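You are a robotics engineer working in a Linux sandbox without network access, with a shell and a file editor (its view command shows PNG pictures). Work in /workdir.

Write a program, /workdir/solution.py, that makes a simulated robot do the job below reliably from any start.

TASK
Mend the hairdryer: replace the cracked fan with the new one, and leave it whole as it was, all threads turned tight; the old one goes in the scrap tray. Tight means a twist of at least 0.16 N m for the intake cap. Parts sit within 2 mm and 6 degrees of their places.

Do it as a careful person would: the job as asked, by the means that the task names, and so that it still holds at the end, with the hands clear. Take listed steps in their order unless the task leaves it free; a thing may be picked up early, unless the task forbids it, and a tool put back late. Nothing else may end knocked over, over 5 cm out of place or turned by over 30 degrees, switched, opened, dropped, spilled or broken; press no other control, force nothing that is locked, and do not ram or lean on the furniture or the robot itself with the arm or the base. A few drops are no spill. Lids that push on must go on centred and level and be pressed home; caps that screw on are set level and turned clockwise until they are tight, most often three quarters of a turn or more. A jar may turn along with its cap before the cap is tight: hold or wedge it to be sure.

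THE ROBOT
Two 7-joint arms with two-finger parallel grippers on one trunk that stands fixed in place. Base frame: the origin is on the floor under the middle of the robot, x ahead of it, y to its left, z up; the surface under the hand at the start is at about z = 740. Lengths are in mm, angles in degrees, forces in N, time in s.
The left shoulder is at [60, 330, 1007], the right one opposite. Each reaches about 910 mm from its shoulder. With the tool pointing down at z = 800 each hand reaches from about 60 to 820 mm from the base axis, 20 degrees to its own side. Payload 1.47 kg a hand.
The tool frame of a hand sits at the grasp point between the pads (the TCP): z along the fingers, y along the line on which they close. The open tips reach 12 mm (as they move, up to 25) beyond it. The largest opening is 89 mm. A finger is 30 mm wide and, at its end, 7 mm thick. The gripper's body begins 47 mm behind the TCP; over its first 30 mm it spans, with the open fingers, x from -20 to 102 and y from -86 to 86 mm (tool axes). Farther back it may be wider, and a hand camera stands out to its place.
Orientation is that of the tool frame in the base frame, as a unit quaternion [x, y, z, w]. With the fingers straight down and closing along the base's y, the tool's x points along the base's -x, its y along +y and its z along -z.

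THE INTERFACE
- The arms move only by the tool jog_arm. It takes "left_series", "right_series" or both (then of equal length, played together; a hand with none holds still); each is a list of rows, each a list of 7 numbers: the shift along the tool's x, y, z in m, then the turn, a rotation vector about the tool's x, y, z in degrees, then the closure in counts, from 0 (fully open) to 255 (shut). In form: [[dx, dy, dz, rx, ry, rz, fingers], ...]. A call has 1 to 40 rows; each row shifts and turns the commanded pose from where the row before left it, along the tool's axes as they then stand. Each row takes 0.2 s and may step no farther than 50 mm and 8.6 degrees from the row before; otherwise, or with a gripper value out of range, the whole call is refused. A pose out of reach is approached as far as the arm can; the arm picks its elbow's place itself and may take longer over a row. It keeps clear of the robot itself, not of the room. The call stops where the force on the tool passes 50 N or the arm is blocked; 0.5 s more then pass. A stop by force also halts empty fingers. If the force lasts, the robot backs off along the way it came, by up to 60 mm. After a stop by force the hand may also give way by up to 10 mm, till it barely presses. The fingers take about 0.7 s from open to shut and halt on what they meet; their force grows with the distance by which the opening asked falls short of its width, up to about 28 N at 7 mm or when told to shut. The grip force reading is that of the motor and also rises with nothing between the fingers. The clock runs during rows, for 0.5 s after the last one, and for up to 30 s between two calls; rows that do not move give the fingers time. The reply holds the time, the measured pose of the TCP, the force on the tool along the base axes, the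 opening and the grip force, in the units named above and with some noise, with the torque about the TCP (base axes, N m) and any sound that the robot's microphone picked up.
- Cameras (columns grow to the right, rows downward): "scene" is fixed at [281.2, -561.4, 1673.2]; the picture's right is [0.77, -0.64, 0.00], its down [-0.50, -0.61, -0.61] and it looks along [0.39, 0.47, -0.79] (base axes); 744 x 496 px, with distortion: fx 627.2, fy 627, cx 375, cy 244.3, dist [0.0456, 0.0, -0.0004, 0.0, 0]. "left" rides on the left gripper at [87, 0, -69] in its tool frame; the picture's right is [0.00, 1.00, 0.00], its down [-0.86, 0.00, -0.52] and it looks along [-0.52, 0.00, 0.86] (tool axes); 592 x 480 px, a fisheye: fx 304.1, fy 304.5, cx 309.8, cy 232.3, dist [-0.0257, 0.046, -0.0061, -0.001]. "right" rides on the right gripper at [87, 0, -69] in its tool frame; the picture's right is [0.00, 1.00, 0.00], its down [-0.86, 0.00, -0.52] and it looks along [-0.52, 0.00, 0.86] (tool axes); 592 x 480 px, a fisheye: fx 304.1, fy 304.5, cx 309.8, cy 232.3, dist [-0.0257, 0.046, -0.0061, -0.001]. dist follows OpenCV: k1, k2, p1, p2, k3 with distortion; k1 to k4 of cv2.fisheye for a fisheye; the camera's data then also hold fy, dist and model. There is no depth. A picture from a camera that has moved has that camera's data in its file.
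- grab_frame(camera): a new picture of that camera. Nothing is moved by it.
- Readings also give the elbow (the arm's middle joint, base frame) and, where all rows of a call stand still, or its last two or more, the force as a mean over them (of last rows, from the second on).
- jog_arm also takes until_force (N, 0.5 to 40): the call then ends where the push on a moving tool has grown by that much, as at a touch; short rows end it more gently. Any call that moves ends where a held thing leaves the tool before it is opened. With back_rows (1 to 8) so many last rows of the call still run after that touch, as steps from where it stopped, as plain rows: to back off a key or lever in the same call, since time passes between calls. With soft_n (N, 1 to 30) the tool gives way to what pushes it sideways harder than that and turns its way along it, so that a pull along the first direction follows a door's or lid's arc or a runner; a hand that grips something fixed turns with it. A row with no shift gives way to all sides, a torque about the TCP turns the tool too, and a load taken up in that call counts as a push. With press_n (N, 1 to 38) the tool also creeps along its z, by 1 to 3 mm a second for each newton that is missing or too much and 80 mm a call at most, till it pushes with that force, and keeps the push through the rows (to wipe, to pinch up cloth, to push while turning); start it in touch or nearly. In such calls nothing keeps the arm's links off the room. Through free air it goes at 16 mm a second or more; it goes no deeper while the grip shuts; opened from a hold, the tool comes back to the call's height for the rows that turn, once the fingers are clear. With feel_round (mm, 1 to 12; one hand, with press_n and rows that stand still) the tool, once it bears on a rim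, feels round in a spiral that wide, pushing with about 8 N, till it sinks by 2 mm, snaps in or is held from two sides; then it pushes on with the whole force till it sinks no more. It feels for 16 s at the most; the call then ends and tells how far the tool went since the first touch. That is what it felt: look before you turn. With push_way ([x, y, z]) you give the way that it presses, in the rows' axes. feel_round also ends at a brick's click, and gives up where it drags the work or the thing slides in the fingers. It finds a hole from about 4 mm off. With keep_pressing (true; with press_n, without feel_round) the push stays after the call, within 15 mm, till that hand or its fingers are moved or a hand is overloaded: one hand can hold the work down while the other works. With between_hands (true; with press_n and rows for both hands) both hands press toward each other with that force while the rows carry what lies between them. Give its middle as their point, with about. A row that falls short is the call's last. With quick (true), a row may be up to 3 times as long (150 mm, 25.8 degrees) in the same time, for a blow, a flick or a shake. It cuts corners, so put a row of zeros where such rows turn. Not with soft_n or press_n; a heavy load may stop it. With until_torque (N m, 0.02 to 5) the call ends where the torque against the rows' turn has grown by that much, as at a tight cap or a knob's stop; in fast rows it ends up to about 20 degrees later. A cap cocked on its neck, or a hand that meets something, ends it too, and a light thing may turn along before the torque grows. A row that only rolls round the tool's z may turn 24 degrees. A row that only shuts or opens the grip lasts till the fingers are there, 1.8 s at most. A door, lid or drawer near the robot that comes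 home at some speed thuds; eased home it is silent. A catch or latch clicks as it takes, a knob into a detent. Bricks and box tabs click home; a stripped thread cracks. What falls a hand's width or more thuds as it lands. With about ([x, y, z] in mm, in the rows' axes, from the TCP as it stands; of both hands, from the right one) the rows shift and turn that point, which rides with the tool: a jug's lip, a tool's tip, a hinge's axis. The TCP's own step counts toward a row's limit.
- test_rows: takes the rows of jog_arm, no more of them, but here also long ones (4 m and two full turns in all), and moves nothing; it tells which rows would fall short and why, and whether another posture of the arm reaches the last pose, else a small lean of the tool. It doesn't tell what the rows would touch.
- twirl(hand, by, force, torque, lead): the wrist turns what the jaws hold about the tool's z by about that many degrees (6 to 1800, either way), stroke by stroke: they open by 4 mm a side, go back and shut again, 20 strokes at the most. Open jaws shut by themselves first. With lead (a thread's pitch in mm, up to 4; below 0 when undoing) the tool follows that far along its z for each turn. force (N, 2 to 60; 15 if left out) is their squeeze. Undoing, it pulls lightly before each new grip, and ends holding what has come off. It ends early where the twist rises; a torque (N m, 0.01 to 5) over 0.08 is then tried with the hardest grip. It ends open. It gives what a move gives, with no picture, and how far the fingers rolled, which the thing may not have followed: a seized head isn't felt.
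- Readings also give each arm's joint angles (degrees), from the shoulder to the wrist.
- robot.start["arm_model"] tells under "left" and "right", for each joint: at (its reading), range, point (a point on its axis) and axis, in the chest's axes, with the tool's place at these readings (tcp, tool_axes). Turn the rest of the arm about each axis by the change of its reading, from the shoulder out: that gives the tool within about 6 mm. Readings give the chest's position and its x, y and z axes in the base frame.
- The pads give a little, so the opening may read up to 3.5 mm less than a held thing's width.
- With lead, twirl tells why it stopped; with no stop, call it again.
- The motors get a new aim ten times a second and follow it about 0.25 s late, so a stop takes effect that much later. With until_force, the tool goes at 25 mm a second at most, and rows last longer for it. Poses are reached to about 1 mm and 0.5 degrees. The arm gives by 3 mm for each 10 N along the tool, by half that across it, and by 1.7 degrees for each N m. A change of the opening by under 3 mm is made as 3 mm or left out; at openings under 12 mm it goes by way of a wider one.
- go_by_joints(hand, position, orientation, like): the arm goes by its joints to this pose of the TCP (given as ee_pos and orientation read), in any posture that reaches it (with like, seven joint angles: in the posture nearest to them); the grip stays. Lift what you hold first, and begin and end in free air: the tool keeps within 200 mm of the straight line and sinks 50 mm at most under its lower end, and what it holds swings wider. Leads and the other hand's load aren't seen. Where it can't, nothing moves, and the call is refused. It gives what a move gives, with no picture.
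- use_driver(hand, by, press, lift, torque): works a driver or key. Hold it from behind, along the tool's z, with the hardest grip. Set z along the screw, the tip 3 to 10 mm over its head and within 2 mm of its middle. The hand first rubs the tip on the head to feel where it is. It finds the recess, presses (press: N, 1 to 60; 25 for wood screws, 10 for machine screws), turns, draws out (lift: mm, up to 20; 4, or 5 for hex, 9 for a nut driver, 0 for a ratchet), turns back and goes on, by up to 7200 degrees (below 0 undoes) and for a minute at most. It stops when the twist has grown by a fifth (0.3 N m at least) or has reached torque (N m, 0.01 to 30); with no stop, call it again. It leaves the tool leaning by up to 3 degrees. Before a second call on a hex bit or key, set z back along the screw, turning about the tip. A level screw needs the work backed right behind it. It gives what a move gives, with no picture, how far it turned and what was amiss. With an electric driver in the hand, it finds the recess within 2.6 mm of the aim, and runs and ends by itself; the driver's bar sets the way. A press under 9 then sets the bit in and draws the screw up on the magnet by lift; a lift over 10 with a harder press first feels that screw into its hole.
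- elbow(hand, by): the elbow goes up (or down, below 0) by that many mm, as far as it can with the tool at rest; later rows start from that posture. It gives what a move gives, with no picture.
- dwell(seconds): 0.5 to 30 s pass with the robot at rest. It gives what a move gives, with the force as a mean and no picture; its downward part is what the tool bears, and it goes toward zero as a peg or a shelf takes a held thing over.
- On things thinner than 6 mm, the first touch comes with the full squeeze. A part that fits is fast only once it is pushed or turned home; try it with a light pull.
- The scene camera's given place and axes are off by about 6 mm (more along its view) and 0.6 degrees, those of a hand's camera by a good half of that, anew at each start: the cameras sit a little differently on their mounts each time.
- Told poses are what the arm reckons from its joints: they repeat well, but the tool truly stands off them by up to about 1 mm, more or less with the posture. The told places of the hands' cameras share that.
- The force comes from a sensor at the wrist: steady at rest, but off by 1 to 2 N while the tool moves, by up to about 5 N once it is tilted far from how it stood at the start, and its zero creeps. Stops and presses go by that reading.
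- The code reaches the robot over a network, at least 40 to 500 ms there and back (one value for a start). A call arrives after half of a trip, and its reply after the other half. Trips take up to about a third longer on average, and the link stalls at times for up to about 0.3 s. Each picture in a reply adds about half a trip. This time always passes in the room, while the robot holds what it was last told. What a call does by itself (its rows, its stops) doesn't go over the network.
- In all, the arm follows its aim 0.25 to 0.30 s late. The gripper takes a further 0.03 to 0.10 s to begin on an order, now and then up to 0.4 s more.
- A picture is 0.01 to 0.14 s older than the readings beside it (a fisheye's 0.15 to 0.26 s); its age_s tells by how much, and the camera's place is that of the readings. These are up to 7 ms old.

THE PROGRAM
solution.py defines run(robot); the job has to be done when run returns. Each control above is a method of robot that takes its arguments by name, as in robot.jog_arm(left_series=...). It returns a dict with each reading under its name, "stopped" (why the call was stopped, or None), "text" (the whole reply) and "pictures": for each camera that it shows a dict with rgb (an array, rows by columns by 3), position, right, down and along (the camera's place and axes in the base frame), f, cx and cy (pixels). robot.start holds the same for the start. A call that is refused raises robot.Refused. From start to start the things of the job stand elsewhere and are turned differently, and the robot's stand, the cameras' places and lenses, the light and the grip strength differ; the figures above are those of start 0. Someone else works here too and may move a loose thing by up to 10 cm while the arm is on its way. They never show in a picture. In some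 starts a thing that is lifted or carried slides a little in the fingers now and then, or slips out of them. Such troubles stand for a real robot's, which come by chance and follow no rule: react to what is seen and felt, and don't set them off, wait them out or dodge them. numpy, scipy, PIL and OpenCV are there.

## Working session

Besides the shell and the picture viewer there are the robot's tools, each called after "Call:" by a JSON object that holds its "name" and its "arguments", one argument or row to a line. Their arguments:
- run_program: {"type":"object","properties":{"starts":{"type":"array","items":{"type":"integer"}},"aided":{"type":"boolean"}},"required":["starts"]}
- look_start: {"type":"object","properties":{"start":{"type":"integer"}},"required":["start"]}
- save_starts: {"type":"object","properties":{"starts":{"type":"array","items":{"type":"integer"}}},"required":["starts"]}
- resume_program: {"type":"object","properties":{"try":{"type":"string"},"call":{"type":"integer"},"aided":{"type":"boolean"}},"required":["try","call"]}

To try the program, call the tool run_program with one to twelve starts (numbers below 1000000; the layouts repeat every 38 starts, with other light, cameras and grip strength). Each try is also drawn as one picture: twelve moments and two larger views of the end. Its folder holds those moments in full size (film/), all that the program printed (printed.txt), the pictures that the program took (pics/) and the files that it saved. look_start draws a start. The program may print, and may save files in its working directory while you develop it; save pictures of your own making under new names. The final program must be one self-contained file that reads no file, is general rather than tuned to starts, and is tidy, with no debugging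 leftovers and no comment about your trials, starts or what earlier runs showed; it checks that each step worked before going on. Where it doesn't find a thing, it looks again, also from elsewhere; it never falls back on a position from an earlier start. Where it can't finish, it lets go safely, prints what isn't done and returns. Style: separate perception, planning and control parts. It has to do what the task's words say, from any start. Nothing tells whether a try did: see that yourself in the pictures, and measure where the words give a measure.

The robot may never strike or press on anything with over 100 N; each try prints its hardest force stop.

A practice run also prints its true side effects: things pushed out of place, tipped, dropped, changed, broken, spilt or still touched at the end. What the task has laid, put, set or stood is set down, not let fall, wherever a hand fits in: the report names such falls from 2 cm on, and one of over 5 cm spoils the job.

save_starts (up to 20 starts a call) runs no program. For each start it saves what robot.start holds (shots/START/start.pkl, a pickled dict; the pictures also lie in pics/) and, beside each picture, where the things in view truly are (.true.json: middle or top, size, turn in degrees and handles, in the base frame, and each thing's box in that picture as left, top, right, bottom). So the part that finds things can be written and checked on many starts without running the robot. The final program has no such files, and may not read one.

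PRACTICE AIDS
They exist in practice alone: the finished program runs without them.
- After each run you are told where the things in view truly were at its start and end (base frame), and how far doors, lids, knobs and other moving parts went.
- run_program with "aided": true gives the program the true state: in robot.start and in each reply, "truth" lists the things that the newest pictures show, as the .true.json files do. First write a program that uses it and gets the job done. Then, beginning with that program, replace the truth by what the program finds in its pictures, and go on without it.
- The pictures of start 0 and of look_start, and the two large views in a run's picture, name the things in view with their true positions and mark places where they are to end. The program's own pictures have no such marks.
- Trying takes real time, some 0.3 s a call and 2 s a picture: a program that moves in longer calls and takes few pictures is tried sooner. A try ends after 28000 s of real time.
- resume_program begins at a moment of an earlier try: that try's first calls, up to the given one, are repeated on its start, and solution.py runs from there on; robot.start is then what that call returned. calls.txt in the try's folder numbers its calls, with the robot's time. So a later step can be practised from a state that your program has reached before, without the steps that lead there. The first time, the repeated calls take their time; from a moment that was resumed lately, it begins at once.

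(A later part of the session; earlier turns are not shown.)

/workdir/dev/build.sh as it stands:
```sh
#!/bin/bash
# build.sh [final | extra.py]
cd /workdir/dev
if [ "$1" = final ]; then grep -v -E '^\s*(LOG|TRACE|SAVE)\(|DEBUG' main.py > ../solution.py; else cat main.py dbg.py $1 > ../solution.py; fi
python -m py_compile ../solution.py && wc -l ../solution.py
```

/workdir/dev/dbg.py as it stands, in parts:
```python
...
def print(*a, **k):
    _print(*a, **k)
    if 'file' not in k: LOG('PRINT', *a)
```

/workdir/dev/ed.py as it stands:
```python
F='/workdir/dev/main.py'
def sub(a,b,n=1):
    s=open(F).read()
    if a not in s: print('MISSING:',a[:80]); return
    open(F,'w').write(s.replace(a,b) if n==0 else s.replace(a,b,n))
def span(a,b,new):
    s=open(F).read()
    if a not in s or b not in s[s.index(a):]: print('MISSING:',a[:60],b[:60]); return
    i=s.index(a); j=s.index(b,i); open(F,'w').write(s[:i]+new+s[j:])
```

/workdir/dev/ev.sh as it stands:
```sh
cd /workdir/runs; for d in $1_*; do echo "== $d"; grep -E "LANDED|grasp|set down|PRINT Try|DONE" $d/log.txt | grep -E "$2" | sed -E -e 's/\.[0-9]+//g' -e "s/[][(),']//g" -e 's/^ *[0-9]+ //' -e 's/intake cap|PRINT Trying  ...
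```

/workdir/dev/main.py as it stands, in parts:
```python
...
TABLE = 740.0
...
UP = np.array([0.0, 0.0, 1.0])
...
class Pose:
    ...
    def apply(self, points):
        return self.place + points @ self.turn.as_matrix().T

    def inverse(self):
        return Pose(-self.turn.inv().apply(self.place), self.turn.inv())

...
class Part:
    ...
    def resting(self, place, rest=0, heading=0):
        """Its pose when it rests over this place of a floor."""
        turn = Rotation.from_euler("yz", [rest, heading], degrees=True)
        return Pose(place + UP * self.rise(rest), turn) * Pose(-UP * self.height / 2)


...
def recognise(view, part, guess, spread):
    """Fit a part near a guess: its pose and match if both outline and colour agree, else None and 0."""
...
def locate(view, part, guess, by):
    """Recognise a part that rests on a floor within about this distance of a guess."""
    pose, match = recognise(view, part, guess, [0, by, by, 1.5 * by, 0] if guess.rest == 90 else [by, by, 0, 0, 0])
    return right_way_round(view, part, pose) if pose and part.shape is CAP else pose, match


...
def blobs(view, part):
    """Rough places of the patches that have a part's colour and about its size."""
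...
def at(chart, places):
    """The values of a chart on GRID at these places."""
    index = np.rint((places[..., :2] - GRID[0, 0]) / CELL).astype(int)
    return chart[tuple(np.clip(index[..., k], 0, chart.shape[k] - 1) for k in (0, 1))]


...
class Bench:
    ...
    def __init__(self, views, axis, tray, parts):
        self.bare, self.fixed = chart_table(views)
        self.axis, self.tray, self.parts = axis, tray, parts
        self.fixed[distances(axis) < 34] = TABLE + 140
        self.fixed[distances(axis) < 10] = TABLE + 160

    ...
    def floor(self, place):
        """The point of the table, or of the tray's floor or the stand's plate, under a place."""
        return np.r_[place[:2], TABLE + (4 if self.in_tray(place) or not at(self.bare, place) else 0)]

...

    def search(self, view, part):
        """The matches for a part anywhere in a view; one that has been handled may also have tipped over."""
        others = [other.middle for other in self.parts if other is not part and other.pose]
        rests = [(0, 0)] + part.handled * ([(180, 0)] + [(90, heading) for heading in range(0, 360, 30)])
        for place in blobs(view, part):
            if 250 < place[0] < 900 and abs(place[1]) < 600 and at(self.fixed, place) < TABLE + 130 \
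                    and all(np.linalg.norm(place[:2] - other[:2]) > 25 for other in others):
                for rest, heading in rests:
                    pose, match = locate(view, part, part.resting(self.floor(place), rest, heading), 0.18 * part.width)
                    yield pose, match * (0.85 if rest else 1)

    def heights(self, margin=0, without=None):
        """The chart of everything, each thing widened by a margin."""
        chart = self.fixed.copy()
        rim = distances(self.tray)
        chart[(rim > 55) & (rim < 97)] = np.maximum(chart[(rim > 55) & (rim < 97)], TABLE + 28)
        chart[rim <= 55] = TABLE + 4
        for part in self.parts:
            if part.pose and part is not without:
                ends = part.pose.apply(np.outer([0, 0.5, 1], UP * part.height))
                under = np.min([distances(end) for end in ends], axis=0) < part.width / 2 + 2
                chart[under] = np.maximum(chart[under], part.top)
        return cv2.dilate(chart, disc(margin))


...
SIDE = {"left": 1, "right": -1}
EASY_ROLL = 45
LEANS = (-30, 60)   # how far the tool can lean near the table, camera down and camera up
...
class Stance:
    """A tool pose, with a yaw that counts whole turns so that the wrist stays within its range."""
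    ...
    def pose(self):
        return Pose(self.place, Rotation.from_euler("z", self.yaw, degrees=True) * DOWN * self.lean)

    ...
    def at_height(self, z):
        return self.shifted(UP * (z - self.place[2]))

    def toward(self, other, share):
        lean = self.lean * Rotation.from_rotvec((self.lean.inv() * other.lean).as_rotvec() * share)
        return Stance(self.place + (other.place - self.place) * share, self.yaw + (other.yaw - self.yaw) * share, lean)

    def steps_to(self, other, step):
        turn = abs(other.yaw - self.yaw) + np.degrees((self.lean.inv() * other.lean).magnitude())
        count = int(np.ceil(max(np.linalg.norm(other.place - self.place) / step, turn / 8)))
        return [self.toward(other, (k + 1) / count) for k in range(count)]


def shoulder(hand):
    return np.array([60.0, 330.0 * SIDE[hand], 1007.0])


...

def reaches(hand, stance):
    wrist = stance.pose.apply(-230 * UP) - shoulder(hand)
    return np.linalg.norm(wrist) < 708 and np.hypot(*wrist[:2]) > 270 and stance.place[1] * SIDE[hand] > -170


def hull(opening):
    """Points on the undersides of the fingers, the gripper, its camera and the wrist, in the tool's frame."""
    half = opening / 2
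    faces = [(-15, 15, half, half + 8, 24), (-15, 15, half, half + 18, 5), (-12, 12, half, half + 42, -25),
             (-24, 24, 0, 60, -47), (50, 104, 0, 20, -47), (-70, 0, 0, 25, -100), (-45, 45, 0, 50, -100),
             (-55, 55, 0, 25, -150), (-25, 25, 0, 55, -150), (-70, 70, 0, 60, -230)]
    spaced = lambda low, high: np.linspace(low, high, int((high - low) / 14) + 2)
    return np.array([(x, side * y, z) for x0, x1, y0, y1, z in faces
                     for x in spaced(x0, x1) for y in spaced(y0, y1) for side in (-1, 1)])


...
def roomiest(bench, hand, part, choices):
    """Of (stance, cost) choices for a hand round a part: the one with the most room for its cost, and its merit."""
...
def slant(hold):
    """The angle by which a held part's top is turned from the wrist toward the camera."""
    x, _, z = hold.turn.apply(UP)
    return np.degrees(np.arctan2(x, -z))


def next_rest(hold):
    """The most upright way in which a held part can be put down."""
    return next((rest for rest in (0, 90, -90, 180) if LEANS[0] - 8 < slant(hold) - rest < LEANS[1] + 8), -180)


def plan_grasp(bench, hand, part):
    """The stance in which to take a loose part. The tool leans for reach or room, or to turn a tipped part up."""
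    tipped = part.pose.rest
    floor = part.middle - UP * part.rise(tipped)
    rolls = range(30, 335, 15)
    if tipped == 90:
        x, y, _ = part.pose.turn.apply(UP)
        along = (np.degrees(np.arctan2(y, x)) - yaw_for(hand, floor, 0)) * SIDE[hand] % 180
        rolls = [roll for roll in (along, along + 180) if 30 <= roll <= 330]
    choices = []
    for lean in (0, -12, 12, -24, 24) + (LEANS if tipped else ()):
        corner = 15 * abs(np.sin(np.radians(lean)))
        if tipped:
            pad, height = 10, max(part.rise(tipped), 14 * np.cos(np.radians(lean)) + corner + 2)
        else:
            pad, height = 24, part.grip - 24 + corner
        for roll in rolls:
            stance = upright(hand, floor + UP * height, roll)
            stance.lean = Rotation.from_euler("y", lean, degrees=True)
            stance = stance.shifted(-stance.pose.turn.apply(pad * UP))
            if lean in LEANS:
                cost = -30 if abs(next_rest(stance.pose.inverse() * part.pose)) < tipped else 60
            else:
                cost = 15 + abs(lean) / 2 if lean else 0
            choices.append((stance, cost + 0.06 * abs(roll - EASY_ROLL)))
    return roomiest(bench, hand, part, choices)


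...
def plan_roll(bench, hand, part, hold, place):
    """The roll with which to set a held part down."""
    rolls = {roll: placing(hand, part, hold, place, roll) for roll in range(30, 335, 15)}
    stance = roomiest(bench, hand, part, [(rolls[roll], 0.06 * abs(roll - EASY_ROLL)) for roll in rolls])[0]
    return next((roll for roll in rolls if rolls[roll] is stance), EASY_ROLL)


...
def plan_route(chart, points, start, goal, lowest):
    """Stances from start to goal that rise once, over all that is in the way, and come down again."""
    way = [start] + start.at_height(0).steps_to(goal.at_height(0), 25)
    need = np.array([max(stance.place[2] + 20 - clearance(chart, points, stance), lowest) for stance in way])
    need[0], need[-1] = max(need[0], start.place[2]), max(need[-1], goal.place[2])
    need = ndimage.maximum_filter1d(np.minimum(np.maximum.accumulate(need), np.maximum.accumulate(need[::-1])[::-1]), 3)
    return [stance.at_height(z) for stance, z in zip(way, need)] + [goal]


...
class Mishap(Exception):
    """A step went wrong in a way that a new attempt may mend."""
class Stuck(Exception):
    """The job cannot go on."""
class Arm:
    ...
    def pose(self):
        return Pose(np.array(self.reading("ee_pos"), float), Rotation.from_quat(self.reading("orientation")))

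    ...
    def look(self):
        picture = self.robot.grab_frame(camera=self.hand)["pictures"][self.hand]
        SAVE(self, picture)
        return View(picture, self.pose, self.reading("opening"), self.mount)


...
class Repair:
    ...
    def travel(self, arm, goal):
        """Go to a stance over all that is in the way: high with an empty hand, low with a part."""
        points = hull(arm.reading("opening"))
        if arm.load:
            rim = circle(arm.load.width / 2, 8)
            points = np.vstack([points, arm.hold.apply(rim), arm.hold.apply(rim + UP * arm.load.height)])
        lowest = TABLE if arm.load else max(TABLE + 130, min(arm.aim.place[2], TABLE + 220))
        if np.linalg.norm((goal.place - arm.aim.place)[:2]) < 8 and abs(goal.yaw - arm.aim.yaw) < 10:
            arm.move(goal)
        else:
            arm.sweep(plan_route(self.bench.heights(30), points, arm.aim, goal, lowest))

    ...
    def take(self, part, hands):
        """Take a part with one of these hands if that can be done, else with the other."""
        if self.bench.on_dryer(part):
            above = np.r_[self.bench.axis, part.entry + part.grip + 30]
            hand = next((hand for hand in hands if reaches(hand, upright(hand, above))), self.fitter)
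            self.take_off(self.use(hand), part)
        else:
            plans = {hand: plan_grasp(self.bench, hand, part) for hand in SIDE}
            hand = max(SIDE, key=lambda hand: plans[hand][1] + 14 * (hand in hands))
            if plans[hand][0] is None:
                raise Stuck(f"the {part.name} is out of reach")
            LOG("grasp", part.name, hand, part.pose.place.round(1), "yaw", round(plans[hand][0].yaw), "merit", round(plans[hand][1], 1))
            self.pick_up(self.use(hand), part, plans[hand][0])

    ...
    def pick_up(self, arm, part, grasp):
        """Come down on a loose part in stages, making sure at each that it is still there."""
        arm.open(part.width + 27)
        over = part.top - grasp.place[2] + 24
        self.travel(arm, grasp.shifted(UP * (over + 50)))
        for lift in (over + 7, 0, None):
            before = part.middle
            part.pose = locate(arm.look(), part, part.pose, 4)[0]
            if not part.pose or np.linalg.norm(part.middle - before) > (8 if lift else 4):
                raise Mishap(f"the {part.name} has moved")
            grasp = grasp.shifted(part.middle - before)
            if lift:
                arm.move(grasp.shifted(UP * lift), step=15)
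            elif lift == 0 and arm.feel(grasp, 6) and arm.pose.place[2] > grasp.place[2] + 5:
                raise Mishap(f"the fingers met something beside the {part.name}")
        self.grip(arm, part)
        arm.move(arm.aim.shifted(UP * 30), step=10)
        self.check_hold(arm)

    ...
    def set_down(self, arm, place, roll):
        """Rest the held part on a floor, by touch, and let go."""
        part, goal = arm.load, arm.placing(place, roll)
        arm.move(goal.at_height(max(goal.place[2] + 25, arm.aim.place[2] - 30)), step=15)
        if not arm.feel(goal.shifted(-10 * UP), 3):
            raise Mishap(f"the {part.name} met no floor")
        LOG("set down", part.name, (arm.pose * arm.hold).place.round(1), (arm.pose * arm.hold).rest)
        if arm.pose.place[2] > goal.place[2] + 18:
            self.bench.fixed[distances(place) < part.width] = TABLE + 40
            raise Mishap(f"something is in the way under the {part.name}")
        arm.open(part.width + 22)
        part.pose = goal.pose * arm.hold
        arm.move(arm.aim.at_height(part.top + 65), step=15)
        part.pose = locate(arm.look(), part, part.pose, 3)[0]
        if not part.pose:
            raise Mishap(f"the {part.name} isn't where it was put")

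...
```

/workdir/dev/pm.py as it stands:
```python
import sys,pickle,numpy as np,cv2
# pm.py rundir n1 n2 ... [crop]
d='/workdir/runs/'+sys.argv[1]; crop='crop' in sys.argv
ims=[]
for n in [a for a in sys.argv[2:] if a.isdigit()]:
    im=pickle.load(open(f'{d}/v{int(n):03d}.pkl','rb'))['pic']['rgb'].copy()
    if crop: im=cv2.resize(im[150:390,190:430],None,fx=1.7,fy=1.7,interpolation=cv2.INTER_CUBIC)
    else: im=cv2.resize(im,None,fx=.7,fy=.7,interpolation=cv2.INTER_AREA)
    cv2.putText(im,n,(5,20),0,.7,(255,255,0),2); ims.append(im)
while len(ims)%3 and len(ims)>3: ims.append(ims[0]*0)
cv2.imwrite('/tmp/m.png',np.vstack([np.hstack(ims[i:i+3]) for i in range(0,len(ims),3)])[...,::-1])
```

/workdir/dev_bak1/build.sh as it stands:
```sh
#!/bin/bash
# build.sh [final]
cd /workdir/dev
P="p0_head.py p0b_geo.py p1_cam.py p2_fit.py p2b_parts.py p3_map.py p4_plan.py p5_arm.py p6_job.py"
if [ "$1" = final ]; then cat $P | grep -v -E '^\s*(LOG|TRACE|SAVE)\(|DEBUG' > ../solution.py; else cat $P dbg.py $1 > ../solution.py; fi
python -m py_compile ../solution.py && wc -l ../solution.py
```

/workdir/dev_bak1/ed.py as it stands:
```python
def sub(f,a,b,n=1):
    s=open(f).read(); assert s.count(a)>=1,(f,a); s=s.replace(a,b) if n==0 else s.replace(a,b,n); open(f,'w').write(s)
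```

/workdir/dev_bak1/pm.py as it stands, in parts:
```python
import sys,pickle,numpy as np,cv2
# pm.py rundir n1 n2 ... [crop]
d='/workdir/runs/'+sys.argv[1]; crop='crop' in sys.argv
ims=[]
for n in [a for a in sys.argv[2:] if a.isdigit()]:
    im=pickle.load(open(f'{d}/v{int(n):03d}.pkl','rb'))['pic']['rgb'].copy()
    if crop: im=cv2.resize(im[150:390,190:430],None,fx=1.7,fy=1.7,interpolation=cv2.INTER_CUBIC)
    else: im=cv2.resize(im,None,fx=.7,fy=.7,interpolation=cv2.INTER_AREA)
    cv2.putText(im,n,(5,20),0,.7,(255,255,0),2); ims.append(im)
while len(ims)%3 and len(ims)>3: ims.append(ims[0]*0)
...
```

```bash
cd /workdir/dev; python - <<'E'
from ed import *
span('def reaches(','def hull(','''def reaches(hand, stance):
    """Whether a stance is in easy reach; the tool may lean far sideways, but not along the arm."""
    wrist = stance.pose.apply(-230 * UP) - shoulder(hand)
    out = stance.place[:2] - shoulder(hand)[:2]
    along = stance.pose.turn.apply(UP)[:2] @ out / np.linalg.norm(out)
    return (np.linalg.norm(wrist) < 708 and np.hypot(*wrist[:2]) > 270 and abs(along) < 0.42
            and stance.place[1] * SIDE[hand] > -170)


''')
sub('''    stance = roomiest(bench, hand, part, [(rolls[roll], 0.06 * abs(roll - EASY_ROLL)) for roll in rolls])[0]
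    return next((roll for roll in rolls if rolls[roll] is stance), EASY_ROLL)''','''    easy = EASY_ROLL if abs(slant(hold)) < 26 else 90
    stance = roomiest(bench, hand, part, [(rolls[roll], 0.06 * abs(roll - easy)) for roll in rolls])[0]
    return next((roll for roll in rolls if rolls[roll] is stance), easy)''')
sub('''    way = [start] + start.at_height(0).steps_to(goal.at_height(0), 25)
''','''    way = [start]
    for stance in (start.unleaned(), goal.unleaned(), goal):
        way += way[-1].at_height(0).steps_to(stance.at_height(0), 25)
''')
sub('''    def toward(self, other, share):''','''    def unleaned(self):
        """The same stance without a great lean, which would bend the wrist the wrong way in a turn."""
        return Stance(self.place, self.yaw) if self.lean.magnitude() > np.radians(10) else self

    def toward(self, other, share):''')
sub('''        if np.linalg.norm((goal.place - arm.aim.place)[:2]) < 8 and abs(goal.yaw - arm.aim.yaw) < 10:
''','''        if len(arm.aim.at_height(0).steps_to(goal.at_height(0), 8)) < 2:
''')
sub('''            if 250 < place[0] < 900 and abs(place[1]) < 600''','''            if 300 < place[0] < 900 and abs(place[1]) < 600''')
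sub('''            before = part.middle
            part.pose = locate(arm.look(), part, part.pose, 4)[0]
            if not part.pose or np.linalg.norm(part.middle - before) > (8 if lift else 4):''','''            before, view = part.middle, arm.look()
            part.pose = locate(view, part, part.pose, 4)[0] or recognise(view, part, part.pose, [4, 4, 2, 5, 5])[0]
            if not part.pose or np.linalg.norm(part.middle - before) > (15 if lift else 5):''')
sub("isn't where it was put","doesn't show where it was put")
E
sed -i 's/^PROB, MAXN, ONLY, TIP = .*/PROB, MAXN, ONLY, TIP = 0.9, 1, ("intake cap",), 1/' inj.py; ./build.sh inj.py
```

```text
1231 ../solution.py
```

Call:
{"name": "run_program", "arguments": {
  "starts": [2,3,6,8,9,11],
  "aided": true
}}

```text
start 2: the program ran to its end; ended at 652 s after 253 calls; force stops 0; side effects: none; picture: runs/028_start2/film.png
truly, at the start (base frame, mm): new fan middle [524.0, 99.0, 751.0], turned 132.0 degrees; intake cap middle [655.0, 100.0, 901.0], turned -90.0 degrees; scrap top [675.0, -210.0, 744.0], turned -90.0 degrees; sediment cartridge middle [405.0, 100.0, 782.0], turned -101.0 degrees
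truly, at the end (base frame, mm): intake cap middle [655.0, 100.0, 901.0], turned 150.0 degrees; cracked fan middle [679.0, -209.0, 755.0], turned -129.0 degrees; scrap top [675.0, -210.0, 744.0], turned -90.0 degrees; scrap tray middle [675.0, -210.0, 754.0], turned -90.0 degrees; sediment cartridge middle [405.0, 100.0, 782.0], turned -101.0 degrees
Trying again: the intake cap slipped out of the fingers.
Trying again: the intake cap doesn't show where it was put.
Trying again: the intake cap slipped out of the fingers.
The new fan is in, the cap is tight and the cracked fan is in the scrap tray.

start 3: the program ran to its end; ended at 639 s after 291 calls; force stops 0; side effects: none; picture: runs/028_start3/film.png
truly, at the start (base frame, mm): new fan middle [552.0, 177.0, 751.0], turned -26.0 degrees; intake cap middle [655.0, 100.0, 901.0], turned -90.0 degrees; scrap top [675.0, -210.0, 744.0], turned -90.0 degrees; sediment cartridge middle [405.0, 100.0, 782.0], turned -101.0 degrees
truly, at the end (base frame, mm): intake cap middle [655.0, 100.0, 901.0], turned -21.0 degrees; cracked fan middle [679.0, -211.0, 755.0], turned -132.0 degrees; scrap top [675.0, -210.0, 744.0], turned -90.0 degrees; scrap tray middle [675.0, -210.0, 754.0], turned -90.0 degrees; sediment cartridge middle [405.0, 100.0, 782.0], turned -101.0 degrees
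Trying again: the intake cap slipped out of the fingers.
Trying again: the intake cap slipped out of the fingers.
Trying again: the intake cap doesn't show where it was put.
The new fan is in, the cap is tight and the cracked fan is in the scrap tray.

start 6: the program ran to its end; ended at 689 s after 299 calls; force stops 0; side effects: none; picture: runs/028_start6/film.png
truly, at the start (base frame, mm): new fan middle [584.0, 357.0, 751.0], turned -61.0 degrees; intake cap middle [655.0, 150.0, 901.0], turned -90.0 degrees; scrap top [675.0, -160.0, 744.0], turned -90.0 degrees; sediment cartridge middle [405.0, 150.0, 782.0], turned -101.0 degrees
truly, at the end (base frame, mm): intake cap middle [655.0, 150.0, 901.0], turned -92.0 degrees; cracked fan middle [675.0, -161.0, 755.0], turned -133.0 degrees; scrap top [675.0, -160.0, 744.0], turned -90.0 degrees; sediment cartridge middle [405.0, 150.0, 782.0], turned -101.0 degrees; scrap tray middle [675.0, -160.0, 754.0], turned -90.0 degrees
Trying again: the intake cap slipped out of the fingers.
Trying again: the intake cap slipped out of the fingers.
Trying again: the intake cap has moved.
The new fan is in, the cap is tight and the cracked fan is in the scrap tray.

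start 8: the program ran to its end; ended at 624 s after 317 calls; force stops 0; side effects: none; picture: runs/028_start8/film.png
truly, at the start (base frame, mm): new fan middle [527.0, 229.0, 751.0], turned 138.0 degrees; intake cap middle [655.0, 100.0, 901.0], turned -90.0 degrees; scrap top [675.0, -210.0, 744.0], turned -90.0 degrees; sediment cartridge middle [405.0, 100.0, 782.0], turned -101.0 degrees
truly, at the end (base frame, mm): fan guard middle [655.0, 100.0, 900.0], turned -99.0 degrees; lint screen middle [655.0, 100.0, 910.0], turned -95.0 degrees; air filter middle [655.0, 100.0, 922.0], turned -95.0 degrees; intake cap middle [518.0, -3.0, 769.0], turned 134.0 degrees; cracked fan middle [675.0, -210.0, 755.0], turned -148.0 degrees; scrap top [675.0, -210.0, 744.0], turned -90.0 degrees; scrap tray middle [675.0, -210.0, 754.0], turned -90.0 degrees; sediment cartridge middle [402.0, 99.0, 782.0], turned -104.0 degrees
Trying again: the intake cap slipped out of the fingers.
Trying again: the intake cap slipped out of the fingers.
Trying again: the fingers met something beside the intake cap.
Trying again: the fingers met something beside the intake cap.
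Trying again: the fingers met something beside the intake cap.
Trying again: the fingers met something beside the intake cap.
Trying again: the fingers met something beside the intake cap.
Trying again: the fingers met something beside the intake cap.
Trying again: the fingers met something beside the intake cap.
Trying again: the fingers met something beside the intake cap.
Trying again: the fingers met something beside the intake cap.
Trying again: the fingers met something beside the intake cap.
Trying again: the fingers met something beside the intake cap.
Stopped: the intake cap couldn't be handled. Not done: screw the intake cap on tight.

start 9: the program ran to its end; ended at 269 s after 106 calls; force stops 0; side effects: hd lid on the floor; picture: runs/028_start9/film.png
truly, at the start (base frame, mm): new fan middle [639.0, 241.0, 751.0], turned -157.0 degrees; intake cap middle [655.0, 100.0, 901.0], turned -90.0 degrees; scrap top [675.0, -210.0, 744.0], turned -90.0 degrees; sediment cartridge middle [405.0, 100.0, 782.0], turned -101.0 degrees
truly, at the end (base frame, mm): new fan middle [639.0, 241.0, 751.0], turned -157.0 degrees; fan guard middle [655.0, 100.0, 900.0], turned -90.0 degrees; lint screen middle [655.0, 100.0, 910.0], turned -90.0 degrees; air filter middle [655.0, 100.0, 922.0], turned -90.0 degrees; scrap top [675.0, -210.0, 744.0], turned -90.0 degrees; scrap tray middle [675.0, -210.0, 754.0], turned -90.0 degrees; sediment cartridge middle [405.0, 100.0, 782.0], turned -101.0 degrees
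Trying again: the intake cap slipped out of the fingers.
Trying again: the intake cap has moved.
Stopped: the intake cap is nowhere to be seen. Not done: unscrew the intake cap; lift off the guard with its filters; put the cracked fan in the scrap tray; fit the new fan; refit the guard with its filters; screw the intake cap on tight.

start 11: the program ran to its end; ended at 590 s after 225 calls; force stops 0; side effects: none; picture: runs/028_start11/film.png
truly, at the start (base frame, mm): new fan middle [559.0, 4.0, 751.0], turned -120.0 degrees; intake cap middle [655.0, -50.0, 901.0], turned -90.0 degrees; scrap top [675.0, -360.0, 744.0], turned -90.0 degrees; sediment cartridge middle [405.0, -50.0, 782.0], turned -101.0 degrees
truly, at the end (base frame, mm): new fan middle [655.0, -50.0, 890.0], turned -144.0 degrees; intake cap middle [655.0, -50.0, 901.0], turned -153.0 degrees; cracked fan middle [679.0, -361.0, 755.0], turned -104.0 degrees; scrap top [675.0, -360.0, 744.0], turned -90.0 degrees; scrap tray middle [675.0, -360.0, 754.0], turned -90.0 degrees
Trying again: the intake cap slipped out of the fingers.
Trying again: the intake cap slipped out of the fingers.
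The new fan is in, the cap is tight and the cracked fan is in the scrap tray.
```

```bash
/workdir/dev/ev.sh 028 cap; grep -h " short" /workdir/runs/028*/log.txt | cut -c1-400 | head -3
```

```text
== 028_start11
set down 525 -209 741 0|DONE unscrew the |grasp right 526 -210 740. yaw -31 30| slipped out of the fingers.|LANDED 491 -114 769 90|grasp right 520 -132 768 yaw -214 18| slipped out of the fingers.|LANDED 347 -116 769 90|grasp right 312 -98 768 yaw -25 -13|set down 484 -170 740 0|grasp right 484 -170 740. yaw -24 30|DONE screw the on tight|

== 028_start2
 slipped out of the fingers.|LANDED 564 159 769 90|grasp left 581 189 768 yaw 61 -29|set down 565 279 740 0| doesnt show where it was put.|grasp left 565 280. 740. yaw 39 30|set down 564 280. 739 0|DONE unscrew the |grasp left 564 279 740. yaw 39 30| slipped out of the fingers.|LANDED 575 196 776 0|grasp left 575 196 740. yaw 75 27|DONE screw the on tight|

== 028_start3
 slipped out of the fingers.|LANDED 716 255 769 90|grasp left 687 232 768 yaw 36 29|set down 574 274 768. 90|DONE unscrew the |grasp left 569 273 768 yaw 88 57|set down 570 320 740 0|grasp left 570 320 740. yaw 44 30| slipped out of the fingers.|LANDED 573 169 769 90|grasp left 580. 203 768 yaw 80 1|set down 489 251 768 90|grasp left 494 251 768 yaw 90 46|set down 490 214 742 0| doesnt show where it was put.|grasp left 490 215 740. yaw 30 30|DONE screw the on tight|

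== 028_start6
 slipped out of the fingers.|LANDED 643 290 769 90|grasp left 675 274 768 yaw 154 23|set down 720 299. 768. 90|DONE unscrew the |grasp left 721 298 768 yaw 90 57|set down 720. 345 741 0|grasp left 719 346 740. yaw 46 30| slipped out of the fingers.|LANDED 447 480 769 90|grasp left 502 416 740. yaw 56 30| has moved.|grasp left 471 456. 768 yaw 317 45|set down 482 385 768 90|grasp left 486 386 768 yaw 281 46|set down 479 420. 743 0|grasp left 479. 421 740. yaw 57 30|DONE screw the on tight|

== 028_start8
 slipped out of the fingers.|LANDED 736 400 769 90|grasp left 752 432 768 yaw 64 59|set down 625 324 742. 0|DONE unscrew the |grasp left 625 325. 740. yaw 44 30| slipped out of the fingers.|LANDED 518 -3 769 90|grasp left 489 -29 768 yaw 224 32| fingers met something beside the .|grasp left 489 -30 768 yaw 224 32| fingers met something beside the .|grasp left 489 -30 768 yaw 224 32| fingers met something beside the .|grasp left 489 -30 768 yaw 224 32| fingers met something beside the .|grasp left 489 -30 768 yaw 224 32| fingers met something beside the .|grasp left 489 -30 768 yaw 224 32| fing

== 028_start9
 slipped out of the fingers.|LANDED 468 146 29 90|grasp left 599 119 772 yaw 149 -79| has moved.|
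```

```bash
cd /workdir/runs; grep -A7 "LANDED.*518" 028_start8/log.txt | cut -c1-170; cd ../dev; n=$(grep -A4 "LANDED.*518" ../runs/028_start8/log.txt | grep "pic" | tail -1 | awk '{print $3}'); python pm.py 028_start8 $((n-1)) $n; python - <<'E'
import cv2,glob,numpy as np
f=sorted(glob.glob('/workdir/runs/028_start8/film/*'))
a=cv2.imread('/tmp/m.png'); b=cv2.imread(f[10]); print(f[10],b.shape)
b=cv2.resize(b,None,fx=a.shape[0]/b.shape[0],fy=a.shape[0]/b.shape[0]); cv2.imwrite('/tmp/m.png',np.hstack([a,b[:a.shape[0]]]))
E
```

```text
 407.8 LANDED ('intake cap', [518.0, -3.0, 769.0], 90)
 416.2     pic 51 l [ 480.  190. 1040.]
 416.2 grasp intake cap left [489.4 -29.6 768.6] yaw 224 merit 32.1
 425.6     pic 52 l [519.  -1. 871.]
 427.6     pic 53 l [520.   0. 828.]
 432.1     l jog {'until_force': 6} [5.211e+02 6.000e-01 7.922e+02] o 84.8 F [-0.4, -0.2, 0.1] Mz 0.03 stopped in row 18 (left hand): touch 
 432.1 PRINT Trying again: the fingers met something beside the intake cap.
 439.1     pic 54 l [522.   2. 940.]
/workdir/runs/028_start8/film/10_511s.png (400, 640, 3)
```

View /tmp/m.png

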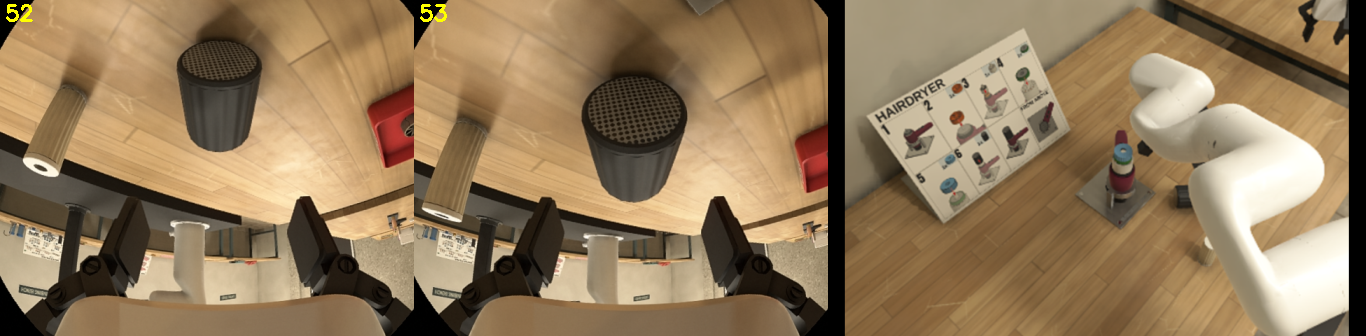

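```bash
cd /workdir/dev; python - <<'E'
from ed import *
span('    faces = [(-15, 15, half','    spaced = lambda','''    faces = [(-15, 15, half, half + 8, 24), (-15, 15, half, half + 18, 5), (-12, 12, half, half + 42, -25),
             (-24, 24, 0, 60, -47), (50, 104, 0, 20, -47), (-70, 122, 0, 24, -95), (-45, 45, 0, 50, -100),
             (-55, 55, 0, 25, -150), (-25, 25, 0, 55, -150), (-70, 70, 0, 60, -230)]
''')
sub('(0, -12, 12, -24, 24) + (LEANS if tipped else ()):','(0, -12, 12, -24, 24) + (LEANS[:1] if tipped else ()):')
sub('''            if lean in LEANS:
                cost = -30 if abs(next_rest(stance.pose.inverse() * part.pose)) < tipped else 60
            else:
                cost = 15 + abs(lean) / 2 if lean else 0
''','''            turns_up = lean in LEANS and abs(next_rest(stance.pose.inverse() * part.pose)) < tipped
            cost = -15 if turns_up else 15 + abs(lean) / 2 if lean else 0
            cost += 25 * sum(len(stance.steps_to(blocked, 10)) < 3 for blocked in bench.blocked)
''')
sub('''        self.axis, self.tray, self.parts = axis, tray, parts
''','''        self.axis, self.tray, self.parts = axis, tray, parts
        self.blocked = []   # grasps that the hand couldn't get down to
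''')
sub('''> grasp.place[2] + 5:
''','''> grasp.place[2] + 5:
                self.bench.blocked.append(grasp)
''')
span('    def search(self','    def heights(self','''    def search(self, view, part):
        """The matches for a part anywhere in a view; one that has been handled may also have tipped over."""
        taken = [(other.middle, 25) for other in self.parts if other is not part and other.pose] + [(self.axis, 50)]

        def possible(place):
            return (300 < place[0] < 900 and abs(place[1]) < 600 and at(self.fixed, place) < TABLE + 130
                    and all(np.linalg.norm(place[:2] - other[:2]) > gap for other, gap in taken))

        rests = [(0, 0)] + part.handled * ([(180, 0)] + [(90, heading) for heading in range(0, 360, 30)])
        for place in filter(possible, blobs(view, part)):
            for rest, heading in rests:
                pose, match = locate(view, part, part.resting(self.floor(place), rest, heading), 0.18 * part.width)
                if pose and possible(pose.apply(UP * part.height / 2)):
                    yield pose, match * (0.85 if rest else 1)

''')
sub('''            if plans[hand][0] is None:
                raise Stuck(f"the {part.name} is out of reach")
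''','''            if plans[hand][1] < -70:
                raise Mishap(f"neither hand can get at the {part.name}")
''')
E
./build.sh inj.py
```

```text
1236 ../solution.py
```

Call:
{"name": "run_program", "arguments": {
  "starts": [8,12,13,14,15,16,21,26],
  "aided": true
}}

```text
start 8: the program ran to its end; ended at 578 s after 253 calls; force stops 0; side effects: none; picture: runs/029_start8/film.png
truly, at the start (base frame, mm): new fan middle [527.0, 229.0, 751.0], turned 138.0 degrees; intake cap middle [655.0, 100.0, 901.0], turned -90.0 degrees; scrap top [675.0, -210.0, 744.0], turned -90.0 degrees; sediment cartridge middle [405.0, 100.0, 782.0], turned -101.0 degrees
truly, at the end (base frame, mm): intake cap middle [655.0, 100.0, 901.0], turned -12.0 degrees; cracked fan middle [675.0, -209.0, 755.0], turned -148.0 degrees; scrap top [675.0, -210.0, 744.0], turned -90.0 degrees; scrap tray middle [675.0, -210.0, 754.0], turned -90.0 degrees; sediment cartridge middle [404.0, 100.0, 782.0], turned -102.0 degrees
Trying again: the intake cap slipped out of the fingers.
Trying again: the intake cap slipped out of the fingers.
The new fan is in, the cap is tight and the cracked fan is in the scrap tray.

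start 12: the program ran to its end; ended at 219 s after 73 calls; force stops 0; side effects: none; picture: runs/029_start12/film.png
truly, at the start (base frame, mm): new fan middle [530.0, 155.0, 751.0], turned -168.0 degrees; intake cap middle [655.0, 50.0, 901.0], turned -90.0 degrees; scrap top [675.0, -260.0, 744.0], turned -90.0 degrees; sediment cartridge middle [405.0, 50.0, 782.0], turned -101.0 degrees
truly, at the end (base frame, mm): new fan middle [530.0, 155.0, 751.0], turned -168.0 degrees; intake cap middle [1100.0, 593.0, 769.0], turned -5.0 degrees; scrap top [675.0, -260.0, 744.0], turned -90.0 degrees; scrap tray middle [675.0, -260.0, 754.0], turned -90.0 degrees
Trying again: the intake cap slipped out of the fingers.
Stopped: the intake cap is nowhere to be seen. Not done: unscrew the intake cap; lift off the guard with its filters; put the cracked fan in the scrap tray; fit the new fan; refit the guard with its filters; screw the intake cap on tight.

start 13: the program ran to its end; ended at 691 s after 282 calls; force stops 0; side effects: none; picture: runs/029_start13/film.png
truly, at the start (base frame, mm): new fan middle [611.0, 256.0, 751.0], turned 7.0 degrees; intake cap middle [655.0, 100.0, 901.0], turned -90.0 degrees; scrap top [675.0, -210.0, 744.0], turned -90.0 degrees; sediment cartridge middle [405.0, 100.0, 782.0], turned -101.0 degrees
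truly, at the end (base frame, mm): intake cap middle [655.0, 100.0, 901.0], turned -63.0 degrees; cracked fan middle [679.0, -210.0, 755.0], turned -133.0 degrees; scrap top [675.0, -210.0, 744.0], turned -90.0 degrees; scrap tray middle [675.0, -210.0, 754.0], turned -90.0 degrees; sediment cartridge middle [405.0, 100.0, 782.0], turned -101.0 degrees
Trying again: the intake cap slipped out of the fingers.
Trying again: the intake cap slipped out of the fingers.
Trying again: the intake cap has moved.
Trying again: the intake cap doesn't show where it was put.
The new fan is in, the cap is tight and the cracked fan is in the scrap tray.

start 14: the program ran to its end; ended at 277 s after 122 calls; force stops 0; side effects: none; picture: runs/029_start14/film.png
truly, at the start (base frame, mm): new fan middle [552.0, 385.0, 751.0], turned -13.0 degrees; intake cap middle [605.0, 150.0, 901.0], turned -90.0 degrees; scrap top [625.0, -160.0, 744.0], turned -90.0 degrees; sediment cartridge middle [355.0, 150.0, 782.0], turned -101.0 degrees
truly, at the end (base frame, mm): new fan middle [552.0, 385.0, 751.0], turned -13.0 degrees; fan guard middle [605.0, 150.0, 900.0], turned -90.0 degrees; lint screen middle [605.0, 150.0, 910.0], turned -90.0 degrees; air filter middle [605.0, 150.0, 922.0], turned -90.0 degrees; intake cap middle [825.0, 171.0, 769.0], turned -94.0 degrees; scrap top [625.0, -160.0, 744.0], turned -90.0 degrees; sediment cartridge middle [355.0, 150.0, 782.0], turned -101.0 degrees; scrap tray middle [625.0, -160.0, 754.0], turned -90.0 degrees
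Trying again: the intake cap slipped out of the fingers.
Trying again: the left hand fell 87 mm short.
Trying again: the left hand fell 122 mm short.
Trying again: the left hand fell 121 mm short.
Trying again: the left hand fell 121 mm short.
Trying again: the left hand fell 121 mm short.
Trying again: the left hand fell 121 mm short.
Trying again: the left hand fell 121 mm short.
Trying again: the left hand fell 121 mm short.
Trying again: the left hand fell 121 mm short.
Trying again: the left hand fell 121 mm short.
Trying again: the left hand fell 121 mm short.
Stopped: the intake cap couldn't be handled. Not done: unscrew the intake cap; lift off the guard with its filters; put the cracked fan in the scrap tray; fit the new fan; refit the guard with its filters; screw the intake cap on tight.

start 15: the program ran to its end; ended at 723 s after 266 calls; force stops 0; side effects: none; picture: runs/029_start15/film.png
truly, at the start (base frame, mm): new fan middle [584.0, 191.0, 751.0], turned -55.0 degrees; intake cap middle [655.0, 100.0, 901.0], turned -90.0 degrees; scrap top [675.0, -210.0, 744.0], turned -90.0 degrees; sediment cartridge middle [405.0, 100.0, 782.0], turned -101.0 degrees
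truly, at the end (base frame, mm): intake cap middle [655.0, 100.0, 901.0], turned -93.0 degrees; cracked fan middle [679.0, -210.0, 755.0], turned -125.0 degrees; scrap top [675.0, -210.0, 744.0], turned -90.0 degrees; scrap tray middle [675.0, -210.0, 754.0], turned -90.0 degrees; sediment cartridge middle [405.0, 100.0, 782.0], turned -101.0 degrees
Trying again: the intake cap slipped out of the fingers.
Trying again: the intake cap doesn't show where it was put.
Trying again: the intake cap slipped out of the fingers.
The new fan is in, the cap is tight and the cracked fan is in the scrap tray.

start 16: the program ran to its end; ended at 672 s after 381 calls; force stops 0; side effects: none; picture: runs/029_start16/film.png
truly, at the start (base frame, mm): new fan middle [514.0, 86.0, 751.0], turned 173.0 degrees; intake cap middle [655.0, 50.0, 901.0], turned -90.0 degrees; scrap top [675.0, -260.0, 744.0], turned -90.0 degrees; sediment cartridge middle [405.0, 50.0, 782.0], turned -101.0 degrees
truly, at the end (base frame, mm): fan guard middle [656.0, 50.0, 900.0], turned -90.0 degrees; lint screen middle [656.0, 50.0, 910.0], turned -89.0 degrees; air filter middle [656.0, 50.0, 922.0], turned -89.0 degrees; intake cap middle [572.0, 236.0, 769.0], turned -10.0 degrees; cracked fan middle [679.0, -260.0, 755.0], turned -132.0 degrees; scrap top [675.0, -260.0, 744.0], turned -90.0 degrees; scrap tray middle [675.0, -260.0, 754.0], turned -90.0 degrees
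Trying again: the intake cap slipped out of the fingers.
Trying again: the intake cap slipped out of the fingers.
Stopped: the intake cap couldn't be handled. Not done: screw the intake cap on tight.

start 21: the program ran to its end; ended at 682 s after 312 calls; force stops 0; side effects: none; picture: runs/029_start21/film.png
truly, at the start (base frame, mm): new fan middle [498.0, 76.0, 751.0], turned 73.0 degrees; intake cap middle [605.0, 100.0, 901.0], turned -90.0 degrees; scrap top [625.0, -210.0, 744.0], turned -90.0 degrees; sediment cartridge middle [355.0, 100.0, 782.0], turned -101.0 degrees
truly, at the end (base frame, mm): intake cap middle [605.0, 100.0, 901.0], turned -145.0 degrees; cracked fan middle [629.0, -210.0, 755.0], turned -139.0 degrees; scrap top [625.0, -210.0, 744.0], turned -90.0 degrees; scrap tray middle [625.0, -210.0, 754.0], turned -90.0 degrees; sediment cartridge middle [355.0, 100.0, 782.0], turned -101.0 degrees
Trying again: the intake cap slipped out of the fingers.
Trying again: the new fan has moved.
Trying again: the intake cap slipped out of the fingers.
Trying again: the intake cap doesn't show where it was put.
The new fan is in, the cap is tight and the cracked fan is in the scrap tray.

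start 26: the program ran to its end; ended at 645 s after 258 calls; force stops 0; side effects: none; picture: runs/029_start26/film.png
truly, at the start (base frame, mm): new fan middle [680.0, 147.0, 751.0], turned -62.0 degrees; intake cap middle [605.0, 50.0, 901.0], turned -90.0 degrees; scrap top [625.0, -260.0, 744.0], turned -90.0 degrees; sediment cartridge middle [355.0, 50.0, 782.0], turned -101.0 degrees
truly, at the end (base frame, mm): intake cap middle [605.0, 50.0, 901.0], turned 177.0 degrees; cracked fan middle [626.0, -261.0, 755.0], turned -118.0 degrees; scrap top [625.0, -260.0, 744.0], turned -90.0 degrees; scrap tray middle [625.0, -260.0, 754.0], turned -90.0 degrees
Trying again: the intake cap slipped out of the fingers.
Trying again: the new fan slipped out of the fingers.
Trying again: the intake cap doesn't show where it was put.
Trying again: the intake cap slipped out of the fingers.
The new fan is in, the cap is tight and the cracked fan is in the scrap tray.
```

```bash
/workdir/dev/ev.sh 029 cap 500; grep -h " short" /workdir/runs/029*/log.txt | cut -c1-400 | head -3
```

```text
== 029_start12
 slipped out of the fingers.|LANDED 1100 593 769 90|

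== 029_start13
 slipped out of the fingers.|LANDED 534 236 776 0|grasp left 533 235 740. yaw 34 30|set down 480. 299 739 0|DONE unscrew the |grasp left 480 299 740. yaw 41 30| slipped out of the fingers.|LANDED 475 202 769 90|grasp right 652 -146 768 yaw -177 -32| has moved.|grasp left 509 211 768 yaw 14 29|set down 480 255 769 90|grasp left 486 257. 768 yaw 91 31|set down 490. 214 741 0| doesnt show where it was put.|grasp left 489 216 740. yaw 30 30|DONE screw the on tight|

== 029_start14
 slipped out of the fingers.|LANDED 825 171 769 90|grasp left 864 168. 768 yaw 175 -15|grasp left 861 167 768 yaw 176 -15|grasp left 861 167 768 yaw 175 -15|grasp left 861 168. 768 yaw 175 -15|grasp left 861 168 768 yaw 176 -15|grasp left 861 168 768 yaw 176 -15|grasp left 861 168 768 yaw 176 -15|grasp left 861 168 768 yaw 176 -15|grasp left 861 168. 768 yaw 175 -15|grasp left 861 168 768 yaw 176 -15|grasp left 861 168 768 yaw 176 -15|

== 029_start15
 slipped out of the fingers.|LANDED 505 257 769 90|grasp left 540 259 768 yaw 185 21|set down 575 294. 768 90|DONE unscrew the |grasp left 568 294 768 yaw 270 31|set down 570 334 741 0| doesnt show where it was put.|grasp left 571 336. 740. yaw 46 30| slipped out of the fingers.|LANDED 559 239 776 0|grasp left 559. 240 740. yaw 35 30|DONE screw the on tight|

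== 029_start16
 slipped out of the fingers.|LANDED 572 154 776 0|grasp left 572 153 740. yaw 71 27|set down 565 229 740 0|DONE unscrew the |grasp left 565 229 740. yaw 34 30| slipped out of the fingers.|LANDED 462 198 776 180|grasp left 462 198 812. yaw 27 45|set down 471 228 768 90|grasp left 473 228 768 yaw 72 27|set down 480 224 768 90|grasp left 464 235 768 yaw 56 28|set down 471 234. 767 90|grasp left 474 231 768 yaw 72 27|set down 476. 234 768 90|grasp left 483. 232 768 yaw 72 27|set down 481 233 768 90|

== 029_start21
 slipped out of the fingers.|LANDED 673 225 769 90|grasp left 643 204 768 yaw 214 19|set down 518 315 767 90|DONE unscrew the |grasp left 520 314 768 yaw 83 42|set down 515 280 752 0|grasp left 517 296 740. yaw 41 30| slipped out of the fingers.|LANDED 445 179 769 90|grasp left 486 196 768 yaw 203 19|set down 469 224 768 90|grasp left 467 224 768 yaw 261 31|set down 475 264 740 0| doesnt show where it was put.|grasp left 475 265 740. yaw 36 30|DONE screw the on tight|

== 029_start26
 slipped out of the fingers.|LANDED 573 281 776 180|grasp left 571 284 812. yaw 40 45|set down 522 264 770 90|DONE unscrew the |grasp left 513 265 768 yaw 78 42|set down 505 230 742 0| doesnt show where it was put.|grasp left 505 231 740. yaw 32 30| slipped out of the fingers.|LANDED 544 190 776 0|grasp left 543 191 740. yaw 44 29|DONE screw the on tight|

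== 029_start8
 slipped out of the fingers.|LANDED 662 252 776 0|grasp left 660 250 740. yaw 37 30|set down 625 324 739 0|DONE unscrew the |grasp left 624 324 740. yaw 44 30| slipped out of the fingers.|LANDED 474 53 769 90|grasp left 445 25 768 yaw 224 -38|set down 490 -15 739 0|grasp left 490 -15 740. yaw 6 30|DONE screw the on tight|

 151.7 short [ 635.  221. 1005.] [824. 171. 960.] 175 [0. 0. 0.] [15.2, 61.2, -16.9, 25.1, 14.8, 94.5, 26.0] t: 151.7
 151.7 PRINT Trying again: the left hand fell 87 mm short.
 165.5 short [740. 193. 959.] [821. 171. 871.] 176 [ 0. 24. -0.] [15.2, 61.2, -16.8, 25.1, 14.8, 94.6, 25.5] t: 165.5
```

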